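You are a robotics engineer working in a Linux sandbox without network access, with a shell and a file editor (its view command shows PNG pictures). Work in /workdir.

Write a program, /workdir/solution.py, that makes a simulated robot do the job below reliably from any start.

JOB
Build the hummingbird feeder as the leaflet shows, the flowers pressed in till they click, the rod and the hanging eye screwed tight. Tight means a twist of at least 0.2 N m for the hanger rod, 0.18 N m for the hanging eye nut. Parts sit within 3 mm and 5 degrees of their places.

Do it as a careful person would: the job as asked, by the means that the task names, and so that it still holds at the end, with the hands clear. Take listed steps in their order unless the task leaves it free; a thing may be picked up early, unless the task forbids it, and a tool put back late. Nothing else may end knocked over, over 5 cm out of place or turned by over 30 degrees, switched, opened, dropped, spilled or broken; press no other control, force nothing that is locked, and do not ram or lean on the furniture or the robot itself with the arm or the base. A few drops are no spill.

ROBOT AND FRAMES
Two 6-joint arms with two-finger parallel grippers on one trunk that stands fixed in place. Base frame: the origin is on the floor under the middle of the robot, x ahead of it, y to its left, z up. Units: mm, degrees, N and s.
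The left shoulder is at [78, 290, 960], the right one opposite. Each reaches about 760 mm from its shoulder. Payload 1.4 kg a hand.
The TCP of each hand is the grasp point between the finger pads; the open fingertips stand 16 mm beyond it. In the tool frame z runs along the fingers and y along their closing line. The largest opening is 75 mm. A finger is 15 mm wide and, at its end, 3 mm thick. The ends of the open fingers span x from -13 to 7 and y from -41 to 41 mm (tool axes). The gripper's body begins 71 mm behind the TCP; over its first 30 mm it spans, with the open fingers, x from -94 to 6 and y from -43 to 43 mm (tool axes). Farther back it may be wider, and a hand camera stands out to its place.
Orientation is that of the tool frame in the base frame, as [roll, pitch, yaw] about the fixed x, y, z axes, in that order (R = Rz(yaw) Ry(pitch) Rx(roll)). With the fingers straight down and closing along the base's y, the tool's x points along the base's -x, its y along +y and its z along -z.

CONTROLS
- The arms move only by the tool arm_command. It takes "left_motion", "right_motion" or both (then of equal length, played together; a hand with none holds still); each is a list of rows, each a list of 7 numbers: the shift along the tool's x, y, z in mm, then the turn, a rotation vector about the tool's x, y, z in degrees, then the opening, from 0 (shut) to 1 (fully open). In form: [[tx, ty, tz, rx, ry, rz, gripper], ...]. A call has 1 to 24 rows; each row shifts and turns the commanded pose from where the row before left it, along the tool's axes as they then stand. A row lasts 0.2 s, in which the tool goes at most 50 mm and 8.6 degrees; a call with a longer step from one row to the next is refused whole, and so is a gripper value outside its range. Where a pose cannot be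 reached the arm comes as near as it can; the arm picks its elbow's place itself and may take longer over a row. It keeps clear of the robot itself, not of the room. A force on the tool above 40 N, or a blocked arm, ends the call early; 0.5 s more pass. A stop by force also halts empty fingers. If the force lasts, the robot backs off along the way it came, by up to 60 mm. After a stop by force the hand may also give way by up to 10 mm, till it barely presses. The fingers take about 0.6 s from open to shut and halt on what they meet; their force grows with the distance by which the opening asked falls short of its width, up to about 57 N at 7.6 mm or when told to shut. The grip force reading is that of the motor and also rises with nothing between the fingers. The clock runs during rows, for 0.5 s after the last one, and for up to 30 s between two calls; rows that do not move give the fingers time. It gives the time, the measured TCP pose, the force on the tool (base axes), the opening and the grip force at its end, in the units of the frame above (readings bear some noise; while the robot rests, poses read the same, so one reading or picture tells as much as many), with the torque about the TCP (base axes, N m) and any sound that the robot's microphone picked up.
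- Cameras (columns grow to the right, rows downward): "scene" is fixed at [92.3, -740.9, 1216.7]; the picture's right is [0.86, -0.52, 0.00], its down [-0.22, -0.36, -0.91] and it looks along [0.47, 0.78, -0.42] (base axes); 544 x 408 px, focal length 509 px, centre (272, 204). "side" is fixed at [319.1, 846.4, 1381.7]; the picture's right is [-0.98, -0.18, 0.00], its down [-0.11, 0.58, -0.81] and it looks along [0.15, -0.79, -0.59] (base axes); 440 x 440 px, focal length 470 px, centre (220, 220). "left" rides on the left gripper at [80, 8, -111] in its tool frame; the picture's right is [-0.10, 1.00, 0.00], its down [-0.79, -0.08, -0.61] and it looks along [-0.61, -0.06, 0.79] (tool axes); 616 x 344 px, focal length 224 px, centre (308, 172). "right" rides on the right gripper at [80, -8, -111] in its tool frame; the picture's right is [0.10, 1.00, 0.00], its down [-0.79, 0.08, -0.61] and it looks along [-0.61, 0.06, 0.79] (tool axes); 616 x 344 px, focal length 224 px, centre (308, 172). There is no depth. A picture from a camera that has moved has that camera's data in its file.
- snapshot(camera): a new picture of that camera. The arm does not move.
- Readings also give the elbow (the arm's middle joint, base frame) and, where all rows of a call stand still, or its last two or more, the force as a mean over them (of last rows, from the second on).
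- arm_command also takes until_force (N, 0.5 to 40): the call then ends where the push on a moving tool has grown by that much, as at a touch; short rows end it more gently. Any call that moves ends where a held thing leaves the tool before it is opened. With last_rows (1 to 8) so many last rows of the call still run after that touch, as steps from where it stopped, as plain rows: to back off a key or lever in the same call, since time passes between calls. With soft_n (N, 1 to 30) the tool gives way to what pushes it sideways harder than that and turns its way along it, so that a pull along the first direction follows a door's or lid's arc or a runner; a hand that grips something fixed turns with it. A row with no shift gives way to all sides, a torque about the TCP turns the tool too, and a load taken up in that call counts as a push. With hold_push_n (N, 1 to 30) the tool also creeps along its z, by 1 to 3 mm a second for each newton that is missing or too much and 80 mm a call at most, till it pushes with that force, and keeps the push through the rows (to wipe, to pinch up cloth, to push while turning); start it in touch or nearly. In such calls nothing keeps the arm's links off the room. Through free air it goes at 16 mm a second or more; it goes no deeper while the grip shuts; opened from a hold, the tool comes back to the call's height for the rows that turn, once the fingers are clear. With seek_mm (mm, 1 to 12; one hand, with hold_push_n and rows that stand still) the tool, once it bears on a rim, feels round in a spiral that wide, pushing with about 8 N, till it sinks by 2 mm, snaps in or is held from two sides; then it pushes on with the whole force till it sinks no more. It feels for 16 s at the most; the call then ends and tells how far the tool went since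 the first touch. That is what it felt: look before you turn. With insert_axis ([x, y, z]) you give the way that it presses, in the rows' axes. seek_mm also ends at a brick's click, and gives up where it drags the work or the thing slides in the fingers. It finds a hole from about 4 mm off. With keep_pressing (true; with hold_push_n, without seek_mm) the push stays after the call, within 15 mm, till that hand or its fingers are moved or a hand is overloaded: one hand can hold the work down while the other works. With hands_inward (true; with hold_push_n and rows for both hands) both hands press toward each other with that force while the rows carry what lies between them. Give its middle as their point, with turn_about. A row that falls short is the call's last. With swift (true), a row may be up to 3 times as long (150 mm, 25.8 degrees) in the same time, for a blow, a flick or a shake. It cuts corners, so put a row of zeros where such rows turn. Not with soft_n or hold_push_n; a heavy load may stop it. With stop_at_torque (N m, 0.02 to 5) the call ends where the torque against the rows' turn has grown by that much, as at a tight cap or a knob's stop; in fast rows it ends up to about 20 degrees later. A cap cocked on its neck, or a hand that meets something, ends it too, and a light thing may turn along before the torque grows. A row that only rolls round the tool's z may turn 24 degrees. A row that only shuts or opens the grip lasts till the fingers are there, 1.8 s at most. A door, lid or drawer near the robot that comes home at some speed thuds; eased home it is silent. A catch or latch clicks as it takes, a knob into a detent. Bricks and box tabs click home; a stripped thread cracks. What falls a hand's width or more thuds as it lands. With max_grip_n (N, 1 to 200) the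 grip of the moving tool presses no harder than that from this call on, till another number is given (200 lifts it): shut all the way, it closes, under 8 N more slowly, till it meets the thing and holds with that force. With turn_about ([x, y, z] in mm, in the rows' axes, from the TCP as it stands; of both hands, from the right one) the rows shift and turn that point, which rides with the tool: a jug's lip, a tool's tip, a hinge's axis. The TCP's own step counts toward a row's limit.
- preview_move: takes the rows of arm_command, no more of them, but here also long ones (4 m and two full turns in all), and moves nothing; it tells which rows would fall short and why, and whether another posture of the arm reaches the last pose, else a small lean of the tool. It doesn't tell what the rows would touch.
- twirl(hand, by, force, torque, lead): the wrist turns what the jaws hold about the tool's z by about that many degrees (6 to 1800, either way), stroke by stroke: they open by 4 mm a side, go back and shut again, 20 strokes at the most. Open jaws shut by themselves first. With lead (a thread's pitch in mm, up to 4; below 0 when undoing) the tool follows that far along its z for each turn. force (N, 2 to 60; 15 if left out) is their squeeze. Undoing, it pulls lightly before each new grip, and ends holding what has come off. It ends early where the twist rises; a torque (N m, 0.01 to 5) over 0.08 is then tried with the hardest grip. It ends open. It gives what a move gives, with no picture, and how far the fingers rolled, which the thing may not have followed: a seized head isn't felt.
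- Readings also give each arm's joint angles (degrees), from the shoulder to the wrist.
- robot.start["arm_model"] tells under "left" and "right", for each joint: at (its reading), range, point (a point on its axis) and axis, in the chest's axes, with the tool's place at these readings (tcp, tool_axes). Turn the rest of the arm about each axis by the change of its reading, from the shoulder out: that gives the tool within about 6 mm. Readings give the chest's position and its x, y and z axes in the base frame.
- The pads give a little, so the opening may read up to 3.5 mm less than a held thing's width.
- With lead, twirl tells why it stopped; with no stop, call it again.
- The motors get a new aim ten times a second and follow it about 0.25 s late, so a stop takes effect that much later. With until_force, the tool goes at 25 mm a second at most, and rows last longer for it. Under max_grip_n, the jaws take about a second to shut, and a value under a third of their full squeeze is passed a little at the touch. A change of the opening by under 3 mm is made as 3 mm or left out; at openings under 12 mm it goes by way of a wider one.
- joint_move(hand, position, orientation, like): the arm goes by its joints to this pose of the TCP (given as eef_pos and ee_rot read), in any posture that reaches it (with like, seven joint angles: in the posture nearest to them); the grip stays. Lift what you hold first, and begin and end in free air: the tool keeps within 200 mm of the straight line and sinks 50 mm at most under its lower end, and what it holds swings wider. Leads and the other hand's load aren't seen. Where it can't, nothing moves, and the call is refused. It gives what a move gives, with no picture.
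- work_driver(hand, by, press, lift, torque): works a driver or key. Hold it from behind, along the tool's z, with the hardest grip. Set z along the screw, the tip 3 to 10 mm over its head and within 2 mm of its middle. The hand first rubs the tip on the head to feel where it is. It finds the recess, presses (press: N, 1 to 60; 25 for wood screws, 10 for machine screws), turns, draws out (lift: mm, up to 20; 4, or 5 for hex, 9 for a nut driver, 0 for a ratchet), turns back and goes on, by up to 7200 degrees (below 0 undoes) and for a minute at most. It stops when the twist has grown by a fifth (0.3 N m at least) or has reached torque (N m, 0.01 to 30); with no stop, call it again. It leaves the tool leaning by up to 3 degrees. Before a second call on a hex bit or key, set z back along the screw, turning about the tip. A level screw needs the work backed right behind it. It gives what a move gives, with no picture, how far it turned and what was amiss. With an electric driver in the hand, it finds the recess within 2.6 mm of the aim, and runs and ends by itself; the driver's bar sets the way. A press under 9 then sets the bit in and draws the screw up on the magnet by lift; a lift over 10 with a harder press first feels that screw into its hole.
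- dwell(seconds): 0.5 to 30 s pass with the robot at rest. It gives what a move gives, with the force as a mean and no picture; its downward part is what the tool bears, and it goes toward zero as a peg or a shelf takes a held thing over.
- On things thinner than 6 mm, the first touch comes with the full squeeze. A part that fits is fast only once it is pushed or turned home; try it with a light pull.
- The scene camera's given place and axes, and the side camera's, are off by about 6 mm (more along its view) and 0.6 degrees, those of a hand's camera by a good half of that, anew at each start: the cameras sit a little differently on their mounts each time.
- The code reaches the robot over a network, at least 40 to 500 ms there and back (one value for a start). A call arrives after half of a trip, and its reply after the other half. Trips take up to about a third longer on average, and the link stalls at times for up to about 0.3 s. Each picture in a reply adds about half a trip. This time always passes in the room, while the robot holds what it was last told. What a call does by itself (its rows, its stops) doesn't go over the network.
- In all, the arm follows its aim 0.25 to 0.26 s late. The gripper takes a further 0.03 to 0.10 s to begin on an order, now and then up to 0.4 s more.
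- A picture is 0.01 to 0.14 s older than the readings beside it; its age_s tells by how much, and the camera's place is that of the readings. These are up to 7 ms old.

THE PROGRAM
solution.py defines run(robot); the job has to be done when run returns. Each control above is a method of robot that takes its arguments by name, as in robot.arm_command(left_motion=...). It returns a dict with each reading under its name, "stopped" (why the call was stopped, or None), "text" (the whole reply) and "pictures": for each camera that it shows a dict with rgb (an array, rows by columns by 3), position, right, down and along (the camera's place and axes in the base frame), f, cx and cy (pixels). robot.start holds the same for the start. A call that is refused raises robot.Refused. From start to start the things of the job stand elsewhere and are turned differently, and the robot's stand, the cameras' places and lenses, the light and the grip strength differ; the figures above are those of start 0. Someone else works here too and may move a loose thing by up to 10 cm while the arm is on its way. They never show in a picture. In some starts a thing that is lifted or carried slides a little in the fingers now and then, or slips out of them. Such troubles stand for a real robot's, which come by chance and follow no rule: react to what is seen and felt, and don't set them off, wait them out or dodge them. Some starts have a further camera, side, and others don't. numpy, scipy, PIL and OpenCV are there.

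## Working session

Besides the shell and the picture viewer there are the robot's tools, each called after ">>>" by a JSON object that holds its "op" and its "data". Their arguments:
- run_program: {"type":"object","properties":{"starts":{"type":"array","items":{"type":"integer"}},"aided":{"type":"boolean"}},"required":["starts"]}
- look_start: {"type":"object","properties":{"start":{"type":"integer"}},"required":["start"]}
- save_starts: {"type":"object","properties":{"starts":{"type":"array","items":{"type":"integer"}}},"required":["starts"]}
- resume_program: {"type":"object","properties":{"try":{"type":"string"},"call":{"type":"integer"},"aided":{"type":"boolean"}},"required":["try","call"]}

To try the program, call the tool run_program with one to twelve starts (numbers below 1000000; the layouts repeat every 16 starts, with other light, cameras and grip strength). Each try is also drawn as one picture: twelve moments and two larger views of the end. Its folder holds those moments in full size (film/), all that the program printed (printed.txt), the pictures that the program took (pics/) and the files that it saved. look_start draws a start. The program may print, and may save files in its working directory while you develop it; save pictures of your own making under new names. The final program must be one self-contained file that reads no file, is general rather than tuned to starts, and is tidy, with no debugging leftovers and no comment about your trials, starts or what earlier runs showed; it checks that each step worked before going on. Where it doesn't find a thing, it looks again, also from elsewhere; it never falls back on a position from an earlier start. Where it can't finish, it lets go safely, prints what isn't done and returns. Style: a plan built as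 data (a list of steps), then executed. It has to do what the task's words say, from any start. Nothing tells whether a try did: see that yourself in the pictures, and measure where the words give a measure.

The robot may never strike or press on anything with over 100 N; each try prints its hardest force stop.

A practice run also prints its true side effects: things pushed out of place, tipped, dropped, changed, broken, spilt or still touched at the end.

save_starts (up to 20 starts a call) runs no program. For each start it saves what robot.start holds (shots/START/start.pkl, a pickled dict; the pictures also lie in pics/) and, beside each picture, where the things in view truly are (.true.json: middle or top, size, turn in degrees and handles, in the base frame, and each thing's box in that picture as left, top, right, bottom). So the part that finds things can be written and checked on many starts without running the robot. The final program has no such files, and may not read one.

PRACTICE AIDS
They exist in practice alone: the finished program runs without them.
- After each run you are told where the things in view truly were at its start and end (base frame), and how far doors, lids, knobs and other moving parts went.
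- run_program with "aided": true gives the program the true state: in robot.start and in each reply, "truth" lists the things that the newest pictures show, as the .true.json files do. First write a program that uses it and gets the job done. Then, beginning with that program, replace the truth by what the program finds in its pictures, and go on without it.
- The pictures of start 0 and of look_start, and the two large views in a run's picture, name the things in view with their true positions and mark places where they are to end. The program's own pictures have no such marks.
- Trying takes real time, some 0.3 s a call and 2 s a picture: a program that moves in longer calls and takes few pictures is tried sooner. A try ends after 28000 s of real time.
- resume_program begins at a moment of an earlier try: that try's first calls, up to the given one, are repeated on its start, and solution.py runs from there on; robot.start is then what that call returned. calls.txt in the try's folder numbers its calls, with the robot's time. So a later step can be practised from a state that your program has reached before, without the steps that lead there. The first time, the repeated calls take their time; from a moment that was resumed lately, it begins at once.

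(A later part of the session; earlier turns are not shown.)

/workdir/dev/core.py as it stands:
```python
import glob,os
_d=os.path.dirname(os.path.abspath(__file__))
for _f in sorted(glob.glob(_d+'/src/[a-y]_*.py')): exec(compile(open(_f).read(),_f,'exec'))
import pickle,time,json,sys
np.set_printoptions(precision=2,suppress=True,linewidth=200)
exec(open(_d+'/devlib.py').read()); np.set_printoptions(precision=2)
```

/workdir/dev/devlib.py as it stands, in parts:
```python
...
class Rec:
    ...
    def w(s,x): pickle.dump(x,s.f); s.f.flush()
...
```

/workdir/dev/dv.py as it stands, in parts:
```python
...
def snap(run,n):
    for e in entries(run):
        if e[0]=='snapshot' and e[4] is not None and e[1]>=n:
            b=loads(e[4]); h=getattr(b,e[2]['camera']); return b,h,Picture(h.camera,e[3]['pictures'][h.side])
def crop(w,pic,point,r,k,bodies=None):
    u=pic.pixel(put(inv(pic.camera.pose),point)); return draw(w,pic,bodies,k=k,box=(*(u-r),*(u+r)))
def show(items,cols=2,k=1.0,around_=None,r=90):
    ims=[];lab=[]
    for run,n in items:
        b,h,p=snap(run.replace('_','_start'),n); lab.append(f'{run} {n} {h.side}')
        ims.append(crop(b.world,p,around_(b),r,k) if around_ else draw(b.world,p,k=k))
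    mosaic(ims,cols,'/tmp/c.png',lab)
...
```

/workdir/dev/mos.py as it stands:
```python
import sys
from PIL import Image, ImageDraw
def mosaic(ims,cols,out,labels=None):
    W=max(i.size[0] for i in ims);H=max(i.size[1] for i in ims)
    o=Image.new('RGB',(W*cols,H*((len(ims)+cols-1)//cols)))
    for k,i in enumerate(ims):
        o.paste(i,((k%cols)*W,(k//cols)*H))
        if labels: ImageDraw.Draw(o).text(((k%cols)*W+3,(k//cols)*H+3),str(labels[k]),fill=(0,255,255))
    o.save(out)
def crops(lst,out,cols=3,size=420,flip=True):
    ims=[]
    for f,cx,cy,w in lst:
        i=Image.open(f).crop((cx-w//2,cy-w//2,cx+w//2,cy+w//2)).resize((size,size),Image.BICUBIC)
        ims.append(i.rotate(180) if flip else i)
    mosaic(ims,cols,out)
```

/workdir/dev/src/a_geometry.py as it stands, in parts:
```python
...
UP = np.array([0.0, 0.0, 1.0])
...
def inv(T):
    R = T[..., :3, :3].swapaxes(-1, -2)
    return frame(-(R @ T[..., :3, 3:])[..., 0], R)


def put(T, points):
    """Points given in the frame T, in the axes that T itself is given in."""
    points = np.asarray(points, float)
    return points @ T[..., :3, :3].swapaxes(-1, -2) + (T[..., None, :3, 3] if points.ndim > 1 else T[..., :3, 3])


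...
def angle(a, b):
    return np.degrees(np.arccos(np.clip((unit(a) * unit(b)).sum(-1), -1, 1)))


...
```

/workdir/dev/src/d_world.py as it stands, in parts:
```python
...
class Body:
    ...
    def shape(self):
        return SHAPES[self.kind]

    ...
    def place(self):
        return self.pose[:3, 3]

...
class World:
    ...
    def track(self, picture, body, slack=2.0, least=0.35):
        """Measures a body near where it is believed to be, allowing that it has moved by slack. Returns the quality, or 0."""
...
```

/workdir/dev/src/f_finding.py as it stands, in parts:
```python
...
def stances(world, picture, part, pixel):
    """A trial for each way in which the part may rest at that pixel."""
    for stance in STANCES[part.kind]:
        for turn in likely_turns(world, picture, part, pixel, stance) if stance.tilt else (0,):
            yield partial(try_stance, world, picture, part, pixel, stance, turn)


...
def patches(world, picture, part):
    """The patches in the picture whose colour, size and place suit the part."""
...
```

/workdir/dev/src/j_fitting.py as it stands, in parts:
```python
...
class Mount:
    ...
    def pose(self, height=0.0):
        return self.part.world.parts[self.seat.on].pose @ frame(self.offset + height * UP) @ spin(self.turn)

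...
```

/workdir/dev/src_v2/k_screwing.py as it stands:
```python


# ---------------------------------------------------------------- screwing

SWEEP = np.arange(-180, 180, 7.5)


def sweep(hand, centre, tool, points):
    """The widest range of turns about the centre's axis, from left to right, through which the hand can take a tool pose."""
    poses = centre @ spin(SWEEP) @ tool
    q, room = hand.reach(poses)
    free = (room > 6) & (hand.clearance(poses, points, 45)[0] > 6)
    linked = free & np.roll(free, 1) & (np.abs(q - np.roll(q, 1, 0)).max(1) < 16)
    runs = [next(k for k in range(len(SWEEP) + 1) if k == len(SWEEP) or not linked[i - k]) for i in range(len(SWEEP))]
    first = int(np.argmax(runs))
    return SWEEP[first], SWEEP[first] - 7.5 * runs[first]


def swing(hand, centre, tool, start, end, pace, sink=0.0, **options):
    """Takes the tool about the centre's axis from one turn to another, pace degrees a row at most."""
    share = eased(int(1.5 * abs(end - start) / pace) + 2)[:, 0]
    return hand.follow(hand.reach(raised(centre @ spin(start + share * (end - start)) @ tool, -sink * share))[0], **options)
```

```bash
cd /workdir/dev; cat src/k_screwing.py; cat devlib.py e7.py mk.sh
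```

```text
# ---------------------------------------------------------------- screwing

PITCH = 1.2
TIGHT = 0.35
SWEEP = np.arange(-180, 180, 7.5)
KNOBS = {'rod': Hold(78, 23.4, 60, 4, 57), 'nut': Hold(8, 26, 1.5, 6, 57)}

# A hand holds a part with this tool pose, in the frame of the screw's axis, and turns it from start to end.
Stroke = namedtuple('Stroke', 'hand tool start end place')


def sweep(hand, axis, tool, points, width):
    """For each turn in SWEEP, how far the hand can take the tool pose clockwise about the axis from there."""
    poses = axis @ spin(SWEEP) @ tool
    q, room = hand.reach(poses)
    free = (room > 5) & (hand.clearance(poses, points, width)[0] > 2)
    linked = free & np.roll(free, 1) & (np.abs(q - np.roll(q, 1, 0)).max(1) < 16)
    return 7.5 * np.array([next(k for k in range(len(SWEEP)) if k == 30 or not linked[i - k]) for i in range(len(SWEEP))])


def swing(hand, axis, tool, start, end, pace, push=0.0):
    """Takes the tool about the axis from one turn to another, pace degrees a row at most; if asked, pushing down meanwhile."""
    turns = start + np.r_[0, eased(int(1.5 * abs(end - start) / pace) + 2)[:, 0]] * (end - start)
    if not hand.follow(hand.reach(axis @ spin(turns) @ tool)[0], free=not push, push=push):
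        raise Trouble('the %s arm was stopped in its stroke' % hand.side)


def bear_down(hand, *pushes):
    hand.queue([hand.slack + hand.lead_for(hand.q, push) for push in pushes])


class Builder(Fitter):
    """Screws the threaded parts on. Pushing down on them keeps the basin from turning along."""

    def axis(self, part):
        """An upright frame on the screw's axis, at the foot of the part."""
        height = KNOBS[part.kind].height
        return frame(put(part.pose, height * UP) - height * UP)

    def start_thread(self, hand, mount):
        """Gives the held part its first turn. Returns whether it then withstands a light pull."""
        part = mount.part
        axis = frame(mount.pose(mount.height)[:3, 3])
        tool = inv(axis) @ hand.pose
        span = sweep(hand, axis, tool, hand.obstacles(), hand.width)[len(SWEEP) // 2]
        bear_down(hand, 2, 4)
        swing(hand, axis, tool, 0, -span, 14, push=4.0)
        hand.send([hand.slack] * 2)
        self.measure(hand, part)
        pose, before = hand.pose, mount.height
        hand.line(raised(pose, 15), speed=40, free=False)
        self.basin.loosen([2, 2, 4, 1, 1, 4])
        self.measure(hand, part)
        holds = mount.height < min(before + 4.5, mount.seat.mouth + 2)
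        self.trace('pull', span, 'before', before, 'after', mount.height, 'rose', hand.pose[2, 3] - pose[2, 3], holds, true=part.kind)
        if holds:
            hand.line(raised(pose, -1), speed=40, free=False)
            self.basin.loosen([2, 2, 4, 1, 1, 4])
        self.basin.level = False
        return holds

    def screw_on(self, name):
        """Starts a threaded part on its thread."""
        hand, mount = self.fetch(self.parts[name], [Mount(self.parts[name])])
        self.insert(hand, mount, self.start_thread)
        if not self.release(hand, mount) and not (mount.part.sure and mount.tilt < 10):
            raise Trouble('the %s does not stay on its thread' % name)
        self.fasten(mount)

    def best_stroke(self, part):
        """The longest stroke that either hand can make, steep ones preferred."""
        hold, axis, others, options = KNOBS[part.kind], self.axis(part), self.left.obstacles(skip=[part], arms=False), []
        pitches = np.arange(0, 61, 7.5)
        for hand in self.hands:
            for pitch, tool in zip(pitches, grips(hold, pitches)[0]):
                spans = sweep(hand, axis, tool, others, hold.width + 16)
                start = SWEEP[spans.argmax()]
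                options.append((spans.max() - 1.5 * abs(pitch - 5), Stroke(hand, tool, start, start - spans.max(), part.place)))
        stroke = max(options, key=lambda option: option[0])[1]
        self.trace('stroke', stroke.hand.side, angle(stroke.tool[:3, 2], -UP), stroke.start, stroke.end)
        if stroke.start - stroke.end < 30:
            raise Trouble('no hand can turn the %s' % part.kind)
        return stroke

    def get_ready(self, part, stroke):
        """Keeps to the stroke while the build stays where it was planned; else takes a hand to the start of a new one."""
        if stroke and norm((part.place - stroke.place)[:2]) < 10:
            return stroke
        if stroke:
            stroke.hand.withdraw()
        stroke = self.best_stroke(part)
        hand, poses = stroke.hand, self.axis(part) @ spin(np.linspace(stroke.start, stroke.end, 6)) @ stroke.tool
        hand.grip = (KNOBS[part.kind].width + 16) / OPEN
        self.watch(hand, part.place, *poses)
        self.move(hand, hand.outside(poses[0]))
        self.measure(hand, part)
        return stroke

    def regrip(self, stroke, part):
        """Grips the part at the start of the stroke. Returns its axis."""
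        axis = self.axis(part)
        self.close_in(stroke.hand, axis @ spin(stroke.start) @ stroke.tool, 2.5)
        if not self.pinch(stroke.hand, KNOBS[part.kind]):
            self.trace('missed', stroke.hand.width)
            raise Trouble('the fingers missed the %s' % part.kind)
        return axis

    def swing_back(self, stroke, mount, axis, end, push):
        """Lets go at the end of a stroke, returns to its start and looks. Returns how far the build has turned along."""
        hand, part, ring = stroke.hand, mount.part, self.built()[0]
        bear_down(hand, 0.6 * push, 0.3 * push, -0.5, -0.5)
        hand.set_fingers(hand.width + 17)
        swing(hand, axis, stroke.tool, end, stroke.start, 24)
        pictures = [eye.picture() for eye in (hand, self.other(hand))]
        along = self.world.turn_to_fit(max(pictures, key=lambda picture: self.world.outline(picture, ring, 8)[1]), ring)
        self.basin.put_at(self.basin.local @ spin(along))
        self.basin.loosen([1.5, 1.5, 0, 0, 0, 2])
        sunk = np.clip(mount.height, 0, (stroke.start - end) / 360 * PITCH)
        part.put_at(raised(part.local, -sunk) @ spin(end - stroke.start - along))
        part.loosen([0, 0, 0.6, 0, 0, 8 * bool(part.shape.symmetry)])
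        seen = [self.study(picture, [*self.built(), part]) for picture in pictures]
        self.trace('seen', [''.join(mark.kind[:2] for mark in marks) for marks in seen], quiet=True)
        if not any(seen):
            self.measure(hand, part)
        return abs(along)

    def run_down(self, stroke, mount):
        """Makes one quick stroke. Returns whether the part is near its seat, or turns the whole build along."""
        hand, axis = stroke.hand, self.regrip(stroke, mount.part)
        bear_down(hand, 4, 8)
        swing(hand, axis, stroke.tool, stroke.start, stroke.end, 18, 8.0)
        twist = hand.twist
        along = self.swing_back(stroke, mount, axis, stroke.end, 8.0)
        self.trace('stroked', mount.height, 'along', along, 'twist', twist, self.basin.place, true=mount.part.kind)
        return mount.height < 1.2 or along > 15

    def wrench(self, stroke, mount):
        """Makes one stroke leg by leg, pushing the harder the more twist is felt. Returns the twist reached."""
        hand, axis, push, felt = stroke.hand, self.regrip(stroke, mount.part), 14.0, [0.0]
        ends = np.linspace(stroke.start, stroke.end, max(4, int((stroke.start - stroke.end) / 30)) + 1)
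        for start, end in zip(ends, ends[1:]):
            push = min(push + 5 * (felt[-1] > 0.18), hand.most_push(), 32)
            bear_down(hand, *([5, 10, push] if len(felt) == 1 else [push]))
            swing(hand, axis, stroke.tool, start, end, 12, push)
            felt.append(hand.twist)
            self.trace('leg', push, felt[-1], hand.reading[hand.side + '_contact_force'], hand.most_push())
            if np.mean(felt[-2:]) > TIGHT:
                break
        along = self.swing_back(stroke, mount, axis, end, push)
        self.trace('wrenched', mount.height, 'along', along, self.basin.place, true=mount.part.kind)
        return np.mean(felt[-2:])

    def tighten(self, name):
        """Turns a started part stroke by stroke until it sits on its seat and takes a firm twist."""
        mount, stroke, near, turned, twists = Mount(self.parts[name]), None, False, 0, [0.0, 0.0]
        while turned < 14 * 360:
            stroke = self.get_ready(mount.part, stroke)
            turned += stroke.start - stroke.end
            if not near:
                near = self.run_down(stroke, mount)
                continue
            twists.append(self.wrench(stroke, mount))
            if mount.height < 3 and (twists[-1] > TIGHT or min(twists[-3:]) > 0.7 * TIGHT):
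                stroke.hand.withdraw()
                return
        raise Trouble('the %s does not get tight' % name)

    def recover(self):
        """Sets down what the hands hold and takes them clear, as far as that works."""
        for hand in self.hands:
            with suppress(Trouble, self.robot.Refused):
                if hand.held:
                    self.put_away(hand)
                hand.queue([hand.slack])
                hand.set_fingers(hand.width + 14)
                hand.withdraw()
        for hand in self.hands:
            with suppress(Trouble, self.robot.Refused):
                self.stand_aside(hand)
import pickle, time, os
np.set_printoptions(precision=1,suppress=True,linewidth=200)
NAME={'basin':'nectar basin','cover':'feeder cover','ring':'perch ring','roof':'feeder rain roof','cup':'ant moat cup','rod':'hanger rod','nut':'hanging eye nut','flower':'flower port'}
import sys,io,traceback
START=int(os.getcwd().split('start')[-1].split('_')[0]) if 'start' in os.getcwd() else 0
T0=time.time(); LIMIT=7200
class _P(pickle.Pickler):
    def persistent_id(s,o):
        if isinstance(o,Rec): return 'robot'
        if isinstance(o,type) and o.__name__ in globals() and globals()[o.__name__] is o and o.__module__==Rec.__module__: return o.__name__
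class _U(pickle.Unpickler):
    def persistent_load(s,i): return s.robot if i=='robot' else globals()[i]
def dumps(o):
    f=io.BytesIO(); _P(f).dump(o); return f.getvalue()
def loads(b,robot=None):
    u=_U(io.BytesIO(b)); u.robot=robot; return u.load()
class Rec:
    def __init__(s,robot,n=0): s.robot=robot; s.start=robot.start; s.Refused=robot.Refused; s.n=n; s.b=None; s.t=robot.start.get('time',0); s.truth=None; s.f=open('log.pkl','wb'); s.txt=open('log.txt','w'); s.w(('start',0,None,{k:v for k,v in robot.start.items()},None))
    def w(s,x): pickle.dump(x,s.f); s.f.flush()
    def say(s,*a): s.txt.write(' '.join(map(str,(f'[{s.n} {s.t:.0f}]',*a)))+'\n'); s.txt.flush()
    def __getattr__(s,k):
        def call(**kw):
            if time.time()-T0>LIMIT: raise Timeout()
            pre=dumps(s.b) if k=='snapshot' and s.b and kw['camera']!='scene' else None
            r=getattr(s.robot,k)(**kw); s.n+=1; s.t=r.get('time',s.t); s.truth=r.get('truth',s.truth); s.w((k,s.n,kw,r,pre))
            if r.get('stopped'): s.say('STOPPED',r['stopped'])
            for l in r['text'].split('\n'):
                if 'sound' in l or 'heard' in l: s.say('SOUND',l)
            return r
        return call
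    def mark(s,name): open(f'ck_{name}.pkl','wb').write(pickle.dumps((s.n,dumps(s.b)))); s.say('CHECKPOINT',name,'real',round(time.time()-T0),'cpu',round(time.process_time()))
    def true(s,*kinds,fresh=True):
        if fresh: s.snapshot(camera='scene')
        b=[np.array(t['centre']) for t in s.truth if t['name']==NAME['basin']]; o=[]
        for t in s.truth:
            for k in kinds:
                if t['name']==NAME[k]:
                    d=np.array(t['centre'])-(b[0]*[1,1,0]+[0,0,744] if b and k!='basin' else 0)
                    if k!='flower' or norm(d[:2])<70: o.append(f"{k} {d.astype(int).tolist()} yaw {t['yaw']:.0f} tilt {t['tilt']}")
        return ' | '.join(o)
def resume(robot,path):
    n,b=pickle.load(open(path,'rb')); R=Rec(robot,n); R.b=loads(b,R); return R,R.b
def fresh(robot):
    R=Rec(robot); R.b=Builder(R); return R,R.b
def fmt(x): return np.round(x,1).tolist() if isinstance(x,np.ndarray) else round(float(x),2) if isinstance(x,(float,np.floating)) else x
def _tr(s,*a,quiet=False,true=None):
    R=s.robot
    if true and R.truth: a+=('TRUE',R.true(true,'basin',*(['ring'] if true in THREADED else [])))
    R.say('      .' if quiet else '   ',*map(fmt,a))
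Looker.trace=Hand.trace=_tr
def rel(b,p):
    d=inv(b.basin.pose)@p.pose; return np.round(np.r_[d[:3,3],angle(d[:3,2],UP),heading(p.pose[:3,0])],1).tolist()
class Timeout(BaseException): pass
def attempt(R,b,name,f,*a,tries=3):
    for k in range(tries):
        try:
            r=f(*a); R.mark(name); return r
        except Trouble as e:
            R.say('TROUBLE',name,e); os.path.exists('trouble.pkl') or open('trouble.pkl','wb').write(dumps(b))
            try: b.recover()
            except Trouble as e: R.say('TROUBLE in recover',e)
    raise Trouble('gave up '+name)
LIMIT=6600
def _print(*a): R0.say('TROUBLE',*a); os.path.exists('trouble.pkl') or open('trouble.pkl','wb').write(dumps(R0.b))
def run(robot):
    global R0
    R0,b=fresh(robot); globals()['print']=_print
    try:
        for i,step in enumerate(PLAN):
            if 'flower' in step.text and START in SKIP: continue
            ok=carry_out(b,step); R0.mark(f'{i}'); R0.say('STEP',step.text,ok)
            if not ok and step.needed and 'flower' not in step.text: return
        b.recover(); R0.say('DONE')
    except (Exception,Timeout): R0.say(traceback.format_exc())
SKIP=(1,2,5,9,12,15)
#!/bin/bash
cd /workdir/dev; cat src/[a-y]_*.py devlib.py $1 > ../solution.py; python3 -c "import ast;ast.parse(open('/workdir/solution.py').read())"
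```

```bash
cd /workdir/dev; cat lg; cat dv.py; grep -h -n "TROUBLE" ../runs/016_start*/log.txt | wc -l; for s in 1 2 3 4 5 6 7 9 11 12 14 15; do echo "== $s"; grep "TROUBLE\|STEP" ../runs/016_start$s/log.txt | cut -c1-130 | grep -v "True$"; tail -n 1 ../runs/016_start$s/log.txt | cut -c1-100; done
```

```text
#!/bin/bash
# lg run_start from to [width] ; Q=1 shows quiet lines
awk -v a=$2 -v b=$3 '{n=substr($1,2)+0} n>=a && n<=b' /workdir/runs/${1%_*}_start${1#*_}/log.txt | if [ -z "$Q" ]; then grep -v "^\[[0-9 ]*\]       \."; else cat; fi | sed 's/np.float64//g; s/  */ /g; s/ tilt 0\.0\b//g; s/, /,/g; s/^\[\([0-9]*\) [0-9]*\]/\1/; s/ real [0-9]* cpu [0-9]*//' | cut -c1-${4:-170}
from core import *
from mos import *
NAME={'basin':'nectar basin','cover':'feeder cover','ring':'perch ring','roof':'feeder rain roof','cup':'ant moat cup','rod':'hanger rod','nut':'hanging eye nut','flower':'flower port'}
def truth(s):
    th={}
    for f in glob.glob(f'/workdir/shots/{s%16}/pics/*.true.json'):
        for t in json.load(open(f))['things']: th[(t['name'],tuple(t['centre']))]=t
    return list(th.values())
def errors(w,th):
    G=np.eye(4)
    for it in range(3):
        o={}; X=[]
        for n,p in w.parts.items():
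            if not p.known: o[n]=None; continue
            c0=put(p.pose,p.shape.middle); c=put(G,c0); ts=[t for t in th if t['name']==NAME[p.kind]]
            if not ts: continue
            t=min(ts,key=lambda t:norm(c-t['centre'])); o[n]=np.r_[c-t['centre'],angle(p.pose[:3,2],UP)-t['tilt']]
            if p.kind in('basin','ring','cover','rod','roof') and norm(o[n][:2])<50: X.append((c0,t['centre']))
        if len(X)<2: break
        a,b=np.array(X).transpose(1,0,2); u,v=a-a.mean(0),b-b.mean(0); y=np.degrees(np.arctan2(np.cross(u,v)[:,2].sum(),(u*v)[:,:2].sum()))
        G=frame(b.mean(0))@spin(y)@frame(-a.mean(0))
    w.G=G
    return o
def draw(w,pic,bodies=None,k=2,box=None):
    im=cv2.resize((255*(pic.rgb/255)**.75).astype(np.uint8),None,fx=k,fy=k,interpolation=cv2.INTER_CUBIC)
    for b in bodies or w.things():
        o,_=w.outline(pic,b,3)
        for p in pic.pixel(put(inv(pic.camera.pose)@b.pose,o.points)): cv2.circle(im,tuple(((p+.5)*k).astype(int).tolist()),1 if k>2 else 0,(0,255,255),-1)
    im=Image.fromarray(im)
    return im.crop([int(v*k) for v in box]) if box is not None else im
def world_for(st):
    w=World(); A={h:Arm(w,st,h) for h in ('left','right')}
    for n in PARTS: w.parts[n]=Body(w,None,np.eye(4),[0]*6,n.split()[0])
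    return w,A
def entries(run):
    f=open(f'/workdir/runs/{run}/log.pkl','rb')
    while True:
        try: yield pickle.load(f)
        except EOFError: return
class Replay:
    Refused=RuntimeError
    def __init__(s,run): s.it=entries(run); s.start=next(s.it)[3]
    def __getattr__(s,k):
        def call(**kw):
            e=next(s.it); assert e[0]==k,(e[0],k); return e[3]
        return call
def snaps(run):
    for e in entries(run):
        if e[0]=='snapshot' and e[4] is not None:
            b=loads(e[4]); h=getattr(b,e[2]['camera']); yield e[1],b,h,Picture(h.camera,e[3]['pictures'][h.side])
def snap(run,n):
    for e in entries(run):
        if e[0]=='snapshot' and e[4] is not None and e[1]>=n:
            b=loads(e[4]); h=getattr(b,e[2]['camera']); return b,h,Picture(h.camera,e[3]['pictures'][h.side])
def crop(w,pic,point,r,k,bodies=None):
    u=pic.pixel(put(inv(pic.camera.pose),point)); return draw(w,pic,bodies,k=k,box=(*(u-r),*(u+r)))
def show(items,cols=2,k=1.0,around_=None,r=90):
    ims=[];lab=[]
    for run,n in items:
        b,h,p=snap(run.replace('_','_start'),n); lab.append(f'{run} {n} {h.side}')
        ims.append(crop(b.world,p,around_(b),r,k) if around_ else draw(b.world,p,k=k))
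    mosaic(ims,cols,'/tmp/c.png',lab)
def held(b):
    p=(b.left.held or b.right.held); return put(p.pose,p.shape.middle)
def zoom(items,point=held,mm=45,px=380,cols=4,after=False):
    ims=[];lab=[]
    for run,n in items:
        b,h,p=snap(run.replace('_','_start'),n); P=point(b); r=mm*p.f/put(inv(p.camera.pose),P)[2]
        if after: b.study(p,b.built()+[x.held for x in b.hands if x.held])
        lab.append(f'{run} {n} {h.side}'); ims.append(crop(b.world,p,P,r,px/2/r).resize((px,px)))
    mosaic(ims,cols,'/tmp/c.png',lab)
Looker.trace=Hand.trace=lambda *a,**k:None
def replay(run,n0,n1,at=None,quiet=True):
    """re-runs the filter from snapshot n0 with the present code"""
    b=None; Q=[]
    for e in entries(run.replace('_','_start')):
        if e[1]<n0: continue
        if e[1]>n1: break
        if b is None:
            if e[0]!='snapshot' or e[4] is None: continue
            b=loads(e[4]); part=b.left.held or b.right.held
        if e[0]=='arm_command':
            for a in b.hands: a.read(e[3])
        elif e[2]['camera']!='scene':
            h=getattr(b,e[2]['camera']); p=Picture(h.camera,e[3]['pictures'][h.side]); b.study(p,b.built()); Q.append((h is part.parent,b.world.track(p,part,1.5)))
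        else:
            m=min([Mount(part,k) for k in range(4)] if part.kind=='flower' else [Mount(part)],key=lambda m:m.aside); T=e[3]['truth']; B=[t for t in T if t['name']==NAME['basin']][0]['centre']
            t=min([t for t in T if t['name']==NAME[part.kind]],key=lambda t:norm(np.subtract(t['centre'],B)-(put(part.pose,part.shape.middle)-put(b.basin.pose,b.basin.shape.middle))))
            d=put(part.pose,part.shape.middle)-put(b.basin.pose,b.basin.shape.middle)-np.subtract(t['centre'],B)
            print(f"  {run} {e[1]} h {m.height-m.seat.mouth:.1f} aside {m.aside:.1f} tilt {m.tilt:.0f}/{t['tilt']} truez {t['centre'][2]-744:.0f} err",d.round(1))
    Q=np.array(Q); print(run,'own',Q[Q[:,0]>0,1].mean().round(2),'other',Q[Q[:,0]==0,1].mean().round(2))
47
== 1
[498 839] DONE
== 2
[326 568] TROUBLE Could not start the hanging eye on its thread: the nut is nowhere to be seen.
[382 677] TROUBLE Could not start the hanging eye on its thread: the nut is not where it was.
[395 698] TROUBLE Could not start the hanging eye on its thread: the nut is not where it was.
[408 720] TROUBLE Could not start the hanging eye on its thread: the nut is not where it was.
[413 729] STEP start the hanging eye on its thread False
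[413 729] STEP start the hanging eye on its thread False
== 3
[192 310] TROUBLE Could not press in flower 2: the fingers missed the flower.
[538 778] TROUBLE Could not press in flower 4: the flower does not go in.
[570 846] TROUBLE Could not press in flower 4: the fingers missed the flower.
    ok=carry_out(b,step); R0.mark(f'{i}'); R0.say('STEP',step.text,ok)

== 4
[536 857] TROUBLE Could not start the hanging eye on its thread: the nut is nowhere to be seen.
[570 916] TROUBLE Could not start the hanging eye on its thread: the nut is nowhere to be seen.
[600 968] TROUBLE Could not start the hanging eye on its thread: the nut is nowhere to be seen.
[632 1023] TROUBLE Could not start the hanging eye on its thread: the nut is nowhere to be seen.
[636 1032] STEP start the hanging eye on its thread False
[636 1032] STEP start the hanging eye on its thread False
== 5
[146 289] TROUBLE Could not start the hanger rod on its thread: the rod is nowhere to be seen.
[210 452] TROUBLE Could not start the hanger rod on its thread: the rod is nowhere to be seen.
[279 648] TROUBLE Could not start the hanger rod on its thread: the rod is nowhere to be seen.
[345 799] TROUBLE Could not start the hanger rod on its thread: the rod is nowhere to be seen.
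[349 808] STEP start the hanger rod on its thread False
[349 808] STEP start the hanger rod on its thread False
== 6
[281 356] TROUBLE Could not press in flower 2: the flower does not go in.
[298 387] TROUBLE Could not press in flower 2: the flower is not where it was.
[319 427] TROUBLE Could not press in flower 2: the fingers missed the flower.
[390 524] TROUBLE Could not press in flower 3: the flower is not where it was.
[408 557] TROUBLE Could not press in flower 3: the fingers missed the flower.
[511 682] TROUBLE Could not press in flower 4: the flower is not where it was.
[690 888] TROUBLE Could not press in flower 4: the flower does not go in.
[710 925] TROUBLE Could not press in flower 4: the flower is not where it was.
[722 948] TROUBLE Could not press in flower 4: the flower is not where it was.
[726 956] STEP press in flower 4 False
    ok=carry_out(b,step); R0.mark(f'{i}'); R0.say('STEP',step.text,ok)

== 7
[449 819] TROUBLE Could not slide the rain roof onto the rod: the fingers missed the roof.
[481 860] TROUBLE Could not slide the rain roof onto the rod: the roof is nowhere to be seen.
[561 989] TROUBLE Could not slide the ant moat onto the rod: the cup is not on its seat.
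[653 1151] TROUBLE Could not start the hanging eye on its thread: the nut is nowhere to be seen.
[685 1214] TROUBLE Could not start the hanging eye on its thread: the nut is not where it was.
[696 1239] TROUBLE Could not start the hanging eye on its thread: the nut is not where it was.
    ok=carry_out(b,step); R0.mark(f'{i}'); R0.say('STEP',step.text,ok)

== 9
[296 470] TROUBLE Could not slide the rain roof onto the rod: the basin is not where it was.
[325 520] TROUBLE Could not slide the rain roof onto the rod: the basin is not where it was.
[354 569] TROUBLE Could not slide the rain roof onto the rod: the basin is not where it was.
[383 618] TROUBLE Could not slide the rain roof onto the rod: the basin is not where it was.
[394 640] STEP slide the rain roof onto the rod False
[394 640] STEP slide the rain roof onto the rod False
== 11
[311 398] TROUBLE Could not press in flower 2: the flower does not go in.
    ok=carry_out(b,step); R0.mark(f'{i}'); R0.say('STEP',step.text,ok)

== 12
[310 531] TROUBLE Could not slide the ant moat onto the rod: the cup is not where it was.
[486 799] TROUBLE Could not start the hanging eye on its thread: the nut is not where it was.
[499 820] TROUBLE Could not start the hanging eye on its thread: the nut is not where it was.
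[512 840] TROUBLE Could not start the hanging eye on its thread: the nut is not where it was.
[525 860] TROUBLE Could not start the hanging eye on its thread: the nut is not where it was.
[530 869] STEP start the hanging eye on its thread False
[530 869] STEP start the hanging eye on its thread False
== 14
== 15
[88 127] TROUBLE Could not bring the feeder within easy reach: the basin slipped out.
[301 490] TROUBLE Could not slide the rain roof onto the rod: the roof slipped out.
[348 569] TROUBLE Could not slide the rain roof onto the rod: the basin is not where it was.
[375 618] TROUBLE Could not slide the rain roof onto the rod: the basin is not where it was.
[398 662] TROUBLE Could not slide the rain roof onto the rod: the roof slipped out.
[403 672] STEP slide the rain roof onto the rod False
[403 672] STEP slide the rain roof onto the rod Falsegrep: ../runs/016_start14/log.txt: No such file or directory
tail: cannot open '../runs/016_start14/log.txt' for reading: No such file or directory
```

```bash
cd /workdir/dev; Q=1 ./lg 016_2 270 396 150 | grep -v "study\|move\|trim"
```

```text
271 regain cup 0.0 0.0 [0.0,0.0,0.0,0.0,0.0,0.0]
271 aim 8.27 [0.0,-2.4,-0.0] tilt 0.1 rorirocoro
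274 regain cup 0.0 0.0 [0.0,0.0,0.0,0.0,0.0,0.0]
274 aim 8.39 [0.1,0.2,-0.0] tilt 0.67 rorirocoro
277 regain cup 0.35 0.0 [0.0,0.0,0.0,0.0,0.0,0.0]
278 dipped -5.12 aside 1.29 tilt 1.99 TRUE basin [476,198,778] yaw 114 tilt 0 | cup [0,-1,205] yaw 92 tilt 2
279 lower 16.51 0.54
280 lower 3.12 0.84
281 lower 0.43 1.0
286 released True 0.23 0.85 0.51 0.56 True TRUE basin [476,198,778] yaw 114 tilt 0 | cup [0,0,173] yaw 91 tilt 0
286 CHECKPOINT 13
286 STEP slide the ant moat onto the rod True
326 TROUBLE Could not start the hanging eye on its thread: the nut is nowhere to be seen.
359 confirm nut 0.58 [404.5,-235.2,756.2] 90.97
359 fetch nut [404.5,-235.3,756.3] None
359 relay nut left 5.69 1.46 [420.8,463.9,748.2] True
369 regain nut 0.4 0.0 [0.0,0.0,0.0,0.0,0.0,0.0]
369 took nut 23.5 [-1.4,-0.2,0.0,-1.1,-1.6,-0.6]
378 confirm nut 0.68 [416.1,464.4,744.2] 1.03
378 fetch nut [415.4,464.6,743.7] ('left',(1.5),15)
382 TROUBLE Could not start the hanging eye on its thread: the nut is not where it was.
391 confirm nut 1.0 [415.5,467.4,740.6] 0.82
391 fetch nut [416.1,466.2,741.1] ('left',(1.5),15)
395 TROUBLE Could not start the hanging eye on its thread: the nut is not where it was.
```

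```bash
cd /workdir/dev; Q=1 ./lg 016_2 286 396 120 | grep -v "study.*\(ring\|roof\|cover\|rod\|cup\)" | head -80; cat > /tmp/a.py <<'E'
from dv import *
show([('016_2',n) for n in (288,358,377,381,382,390)],cols=2,k=1.2)
E
rm -f /tmp/c.png; python3 - < /tmp/a.py
```

```text
286 released True 0.23 0.85 0.51 0.56 True TRUE basin [476,198,778] yaw 114 tilt 0 | cup [0,0,173] yaw 91 tilt 0
286 CHECKPOINT 13
286 STEP slide the ant moat onto the rod True
286 . move right [403.1,-217.8,881.0] 10.0 spare 55.0
288 . study right flower 0.86
288 . move left [330.0,370.0,1000.0] 0.0 spare 0.12
290 . study left flower 0.75
290 . study left flower 0.97
290 . move right [335.7,-87.8,881.2] 10.0 spare 55.0
292 . study right flower 0.77
292 . study right flower 0.65
292 . move right [462.8,-419.1,881.2] 10.0 spare 55.0
294 . move left [470.0,300.0,975.0] 12.0 spare 15.33
296 . study left flower 0.0
296 . study left flower 0.93
296 . move left [404.3,324.6,900.6] 35.0 spare 18.44
298 . study left flower 0.89
298 . study left flower 0.83
298 . study left flower 0.63
298 . study left flower 0.0
298 . move right [402.8,-559.4,881.3] 10.0 spare 55.0
300 . move right [330.0,-270.0,1000.0] 0.0 spare 55.0
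302 . move right [484.4,-532.8,881.1] 10.0 spare 55.0
304 . move right [470.0,-200.0,975.0] 12.0 spare 55.0
306 . move left [426.0,140.0,1010.0] 12.0 spare 0.9
308 . study left flower 0.0
308 . move right [420.0,-60.0,970.0] 12.0 spare 14.0
310 . study right flower 0.96
310 . study right flower 0.85
310 . move left [320.0,150.0,995.0] 3.0 spare 12.03
312 . study left flower 0.56
312 . study left flower 0.77
312 . move left [250.0,420.0,990.0] 0.0 spare 17.16
313 . move right [306.7,-10.8,880.9] 10.0 spare 55.0
315 . study right flower 0.94
315 . study right flower 0.0
315 . move right [250.0,-380.0,990.0] 0.0 spare 55.0
316 . move left [317.1,154.9,881.5] 22.0 spare 39.89
318 . study left flower 0.92
318 . study left flower 0.92
318 . study left flower 0.0
318 . move right [460.0,-380.0,970.0] 12.0 spare 55.0
320 . move right [546.0,-521.6,878.8] 22.0 spare 55.0
322 . move left [440.0,460.0,970.0] 12.0 spare 15.57
324 . study left flower 0.89
324 . move right [300.0,-80.0,995.0] 3.0 spare 55.0
326 . study right flower 0.98
326 TROUBLE Could not start the hanging eye on its thread: the nut is nowhere to be seen.
328 . move left [250.0,420.0,990.0] 0.0 spare 55.0
329 . move right [250.0,-380.0,990.0] 0.0 spare 55.0
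330 . move left [372.1,225.0,957.9] 35.0 spare 49.6
332 . move left [330.0,370.0,1000.0] 0.0 spare 49.36
334 . study left flower 0.73
334 . study left flower 0.98
334 . move left [442.6,298.9,964.5] 10.0 spare 36.52
336 . study left flower 0.68
336 . study left flower 0.89
336 . study left flower 0.86
336 . study left flower 0.77
336 . move left [323.6,666.5,882.7] 10.0 spare 34.98
338 . move left [470.0,300.0,975.0] 12.0 spare 15.89
340 . study left flower 0.0
340 . study left flower 0.92
340 . move left [591.9,586.4,900.1] 35.0 spare 15.26
342 . move left [277.8,91.1,882.7] 10.0 spare 8.69
344 . study left flower 0.93
344 . study left flower 0.96
344 . study left flower 0.0
344 . move right [330.0,-270.0,1000.0] 0.0 spare 55.0
346 . move right [398.6,-220.3,880.6] 10.0 spare 55.0
348 . study right flower 0.91
348 . move right [477.2,-410.7,880.6] 10.0 spare 55.0
350 . move right [470.0,-200.0,975.0] 12.0 spare 55.0
352 . move left [340.8,95.2,882.7] 10.0 spare 27.18
354 . study left flower 0.73
354 . study left flower 0.0
354 . study left flower 0.0
354 . move left [250.0,420.0,990.0] 0.0 spare 2.56
355 . move right [336.2,-110.3,880.6] 10.0 spare 55.0
357 . study right flower 0.89
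```

View /tmp/c.png

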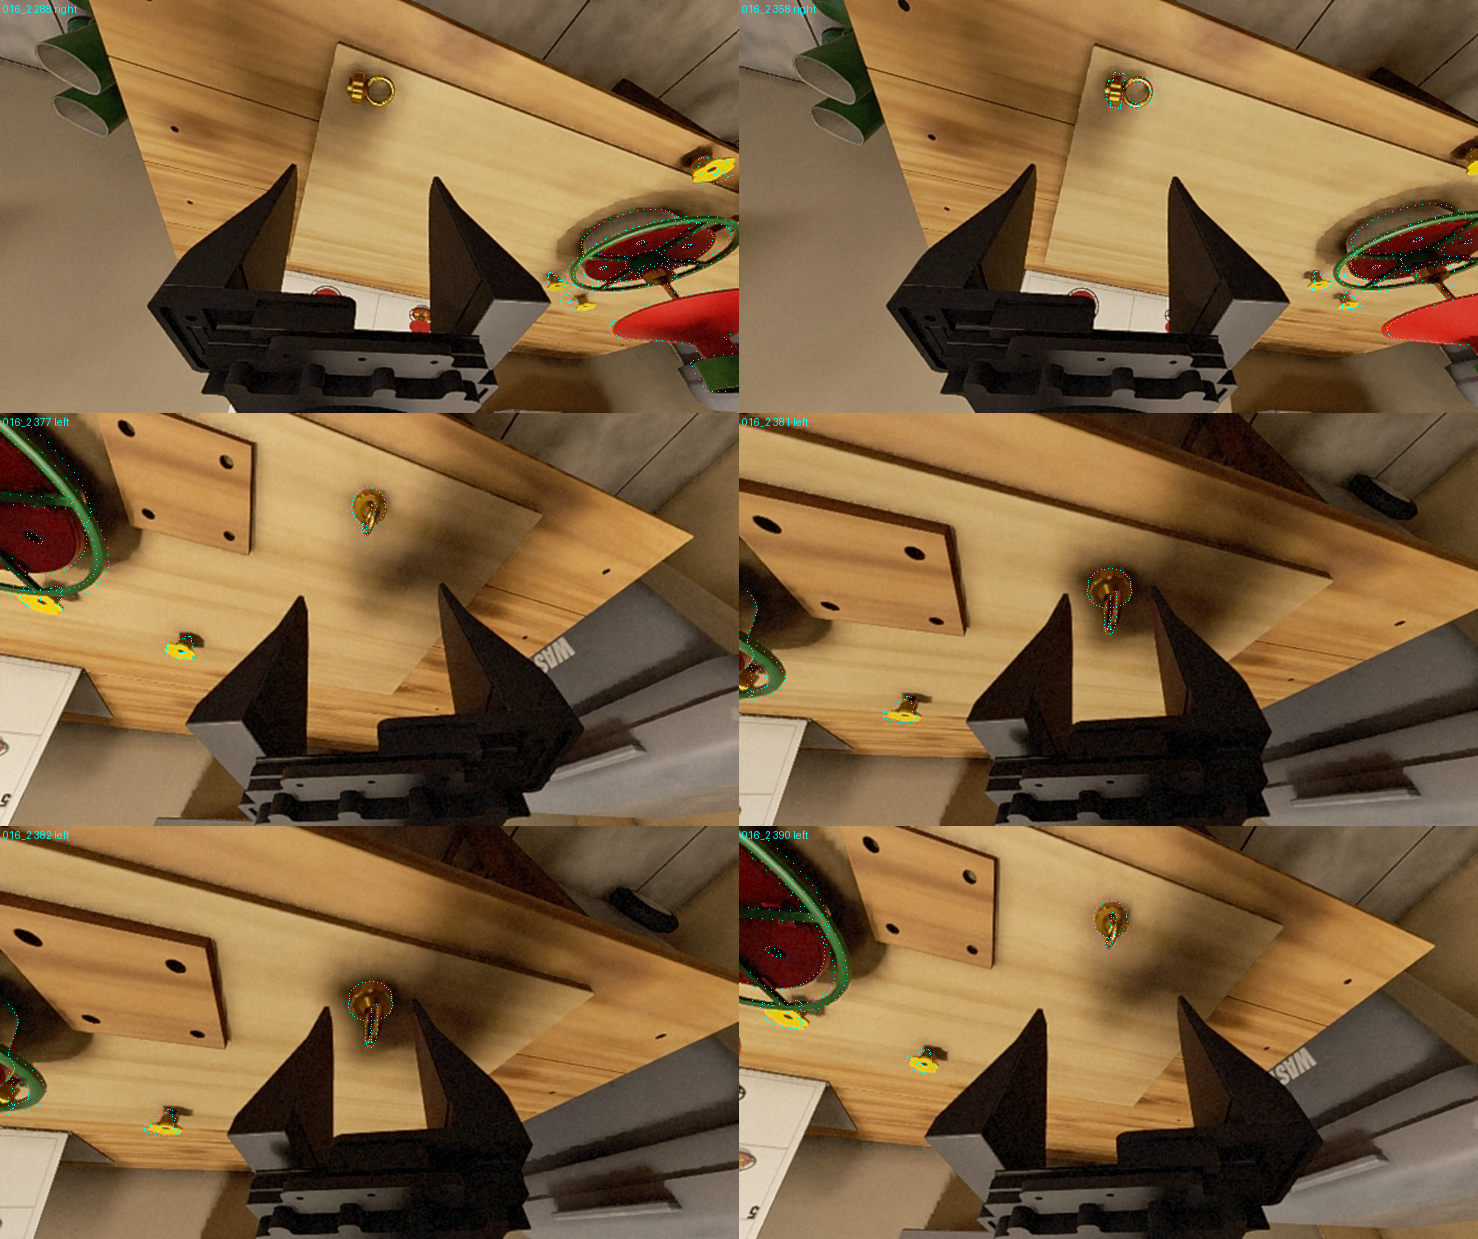

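```bash
cd /workdir/dev; cat > /tmp/a.py <<'E'
from dv import *
ims=[];lab=[]
for run,n in [('016_2',288),('016_2',359),('016_2',378),('016_2',382),('016_12',486),('016_7',685),('016_4',505)]:
    b,h,p=snap(run.replace('_','_start'),n); w=b.world; part=b.parts['nut']
    print(run,n,h.side,'known',part.known,part.sure,part.place.round(1),angle(part.pose[:3,2],UP).round(1))
    if not part.known or n==288:
        for pixel,point in patches(w,p,part):
            for t in stances(w,p,part,pixel):
                st=(part.base,w.state.copy(),w.spread.copy()); q=t(); print('   patch',pixel.round(),point.round(),t.args[-2:],round(q,2),part.place.round(1)); 
                if q>0.3:
                    P=put(part.pose,part.shape.middle); r=35*p.f/put(inv(p.camera.pose),P)[2]
                    ims.append(crop(w,p,P,r,190/r,[part]).resize((380,380))); lab.append(f'{run} {n} {q:.2f}')
                part.base,w.state,w.spread=st
        continue
    q=w.track(p,part,3.0,0.0); print('   q',q)
    P=put(part.pose,part.shape.middle); r=35*p.f/put(inv(p.camera.pose),P)[2]
    ims.append(crop(w,p,P,r,190/r,[part]).resize((380,380))); lab.append(f'{run} {n} {q:.2f}')
mosaic(ims,4,'/tmp/c.png',lab)
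E
rm -f /tmp/c.png; python3 - < /tmp/a.py
```

```text
016_2 288 right known False False [0. 0. 0.] 0.0
   patch [466.  55.] [335. -86. 760.] (Stance(tilt=90, lift=12, give=10, seen=10), np.float64(0.0)) 0.24 [325.8 -80.7 757. ]
   patch [466.  55.] [335. -86. 760.] (Stance(tilt=90, lift=12, give=10, seen=10), np.float64(180.0)) 0.2 [325.9 -95.4 754.7]
   patch [466.  55.] [335. -86. 760.] (Stance(tilt=0, lift=0, give=3, seen=12), 0) 0.25 [ 326.5 -110.5  743.7]
   patch [304.  73.] [ 401. -220.  760.] (Stance(tilt=90, lift=12, give=10, seen=10), np.float64(195.0)) 0.48 [ 405.6 -233.9  753.3]
   patch [304.  73.] [ 401. -220.  760.] (Stance(tilt=90, lift=12, give=10, seen=10), np.float64(300.0)) 0.29 [ 409.1 -207.5  755.3]
   patch [304.  73.] [ 401. -220.  760.] (Stance(tilt=0, lift=0, give=3, seen=12), 0) 0.26 [ 398.4 -221.2  741.9]
   patch [93. 67.] [ 463. -416.  760.] (Stance(tilt=90, lift=12, give=10, seen=10), np.float64(255.0)) 0.04 [ 495.5 -434.5  755.7]
   patch [93. 67.] [ 463. -416.  760.] (Stance(tilt=90, lift=12, give=10, seen=10), np.float64(75.0)) 0.08 [ 446.9 -398.3  756.3]
   patch [93. 67.] [ 463. -416.  760.] (Stance(tilt=0, lift=0, give=3, seen=12), 0) 0.08 [ 449.7 -400.5  740.9]
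   patch [266.  87.] [ 427. -253.  760.] (Stance(tilt=90, lift=12, give=10, seen=10), np.float64(180.0)) 0.25 [ 422.  -262.3  752.3]
   patch [266.  87.] [ 427. -253.  760.] (Stance(tilt=90, lift=12, give=10, seen=10), np.float64(270.0)) 0.1 [ 439.2 -263.4  758.1]
   patch [266.  87.] [ 427. -253.  760.] (Stance(tilt=0, lift=0, give=3, seen=12), 0) 0.25 [ 428.  -252.3  744. ]
016_2 359 right known True False [ 406.2 -235.6  754.4] 90.2
   q 0.5696209263575228
016_2 378 left known True False [415.7 463.3 744.8] 1.4
   q 0.6728199736939536
016_2 382 left known True True [413.5 465.6 744.3] 0.0
   q 0.2410802097681139
016_12 486 left known True True [439.6 511.1 744.4] 0.0
   q 0.2932765123633934
016_7 685 right known True True [ 375.8 -386.   757.3] 92.9
   q 0.3086999453237799
016_4 505 left known False False [0. 0. 0.] 0.0
```

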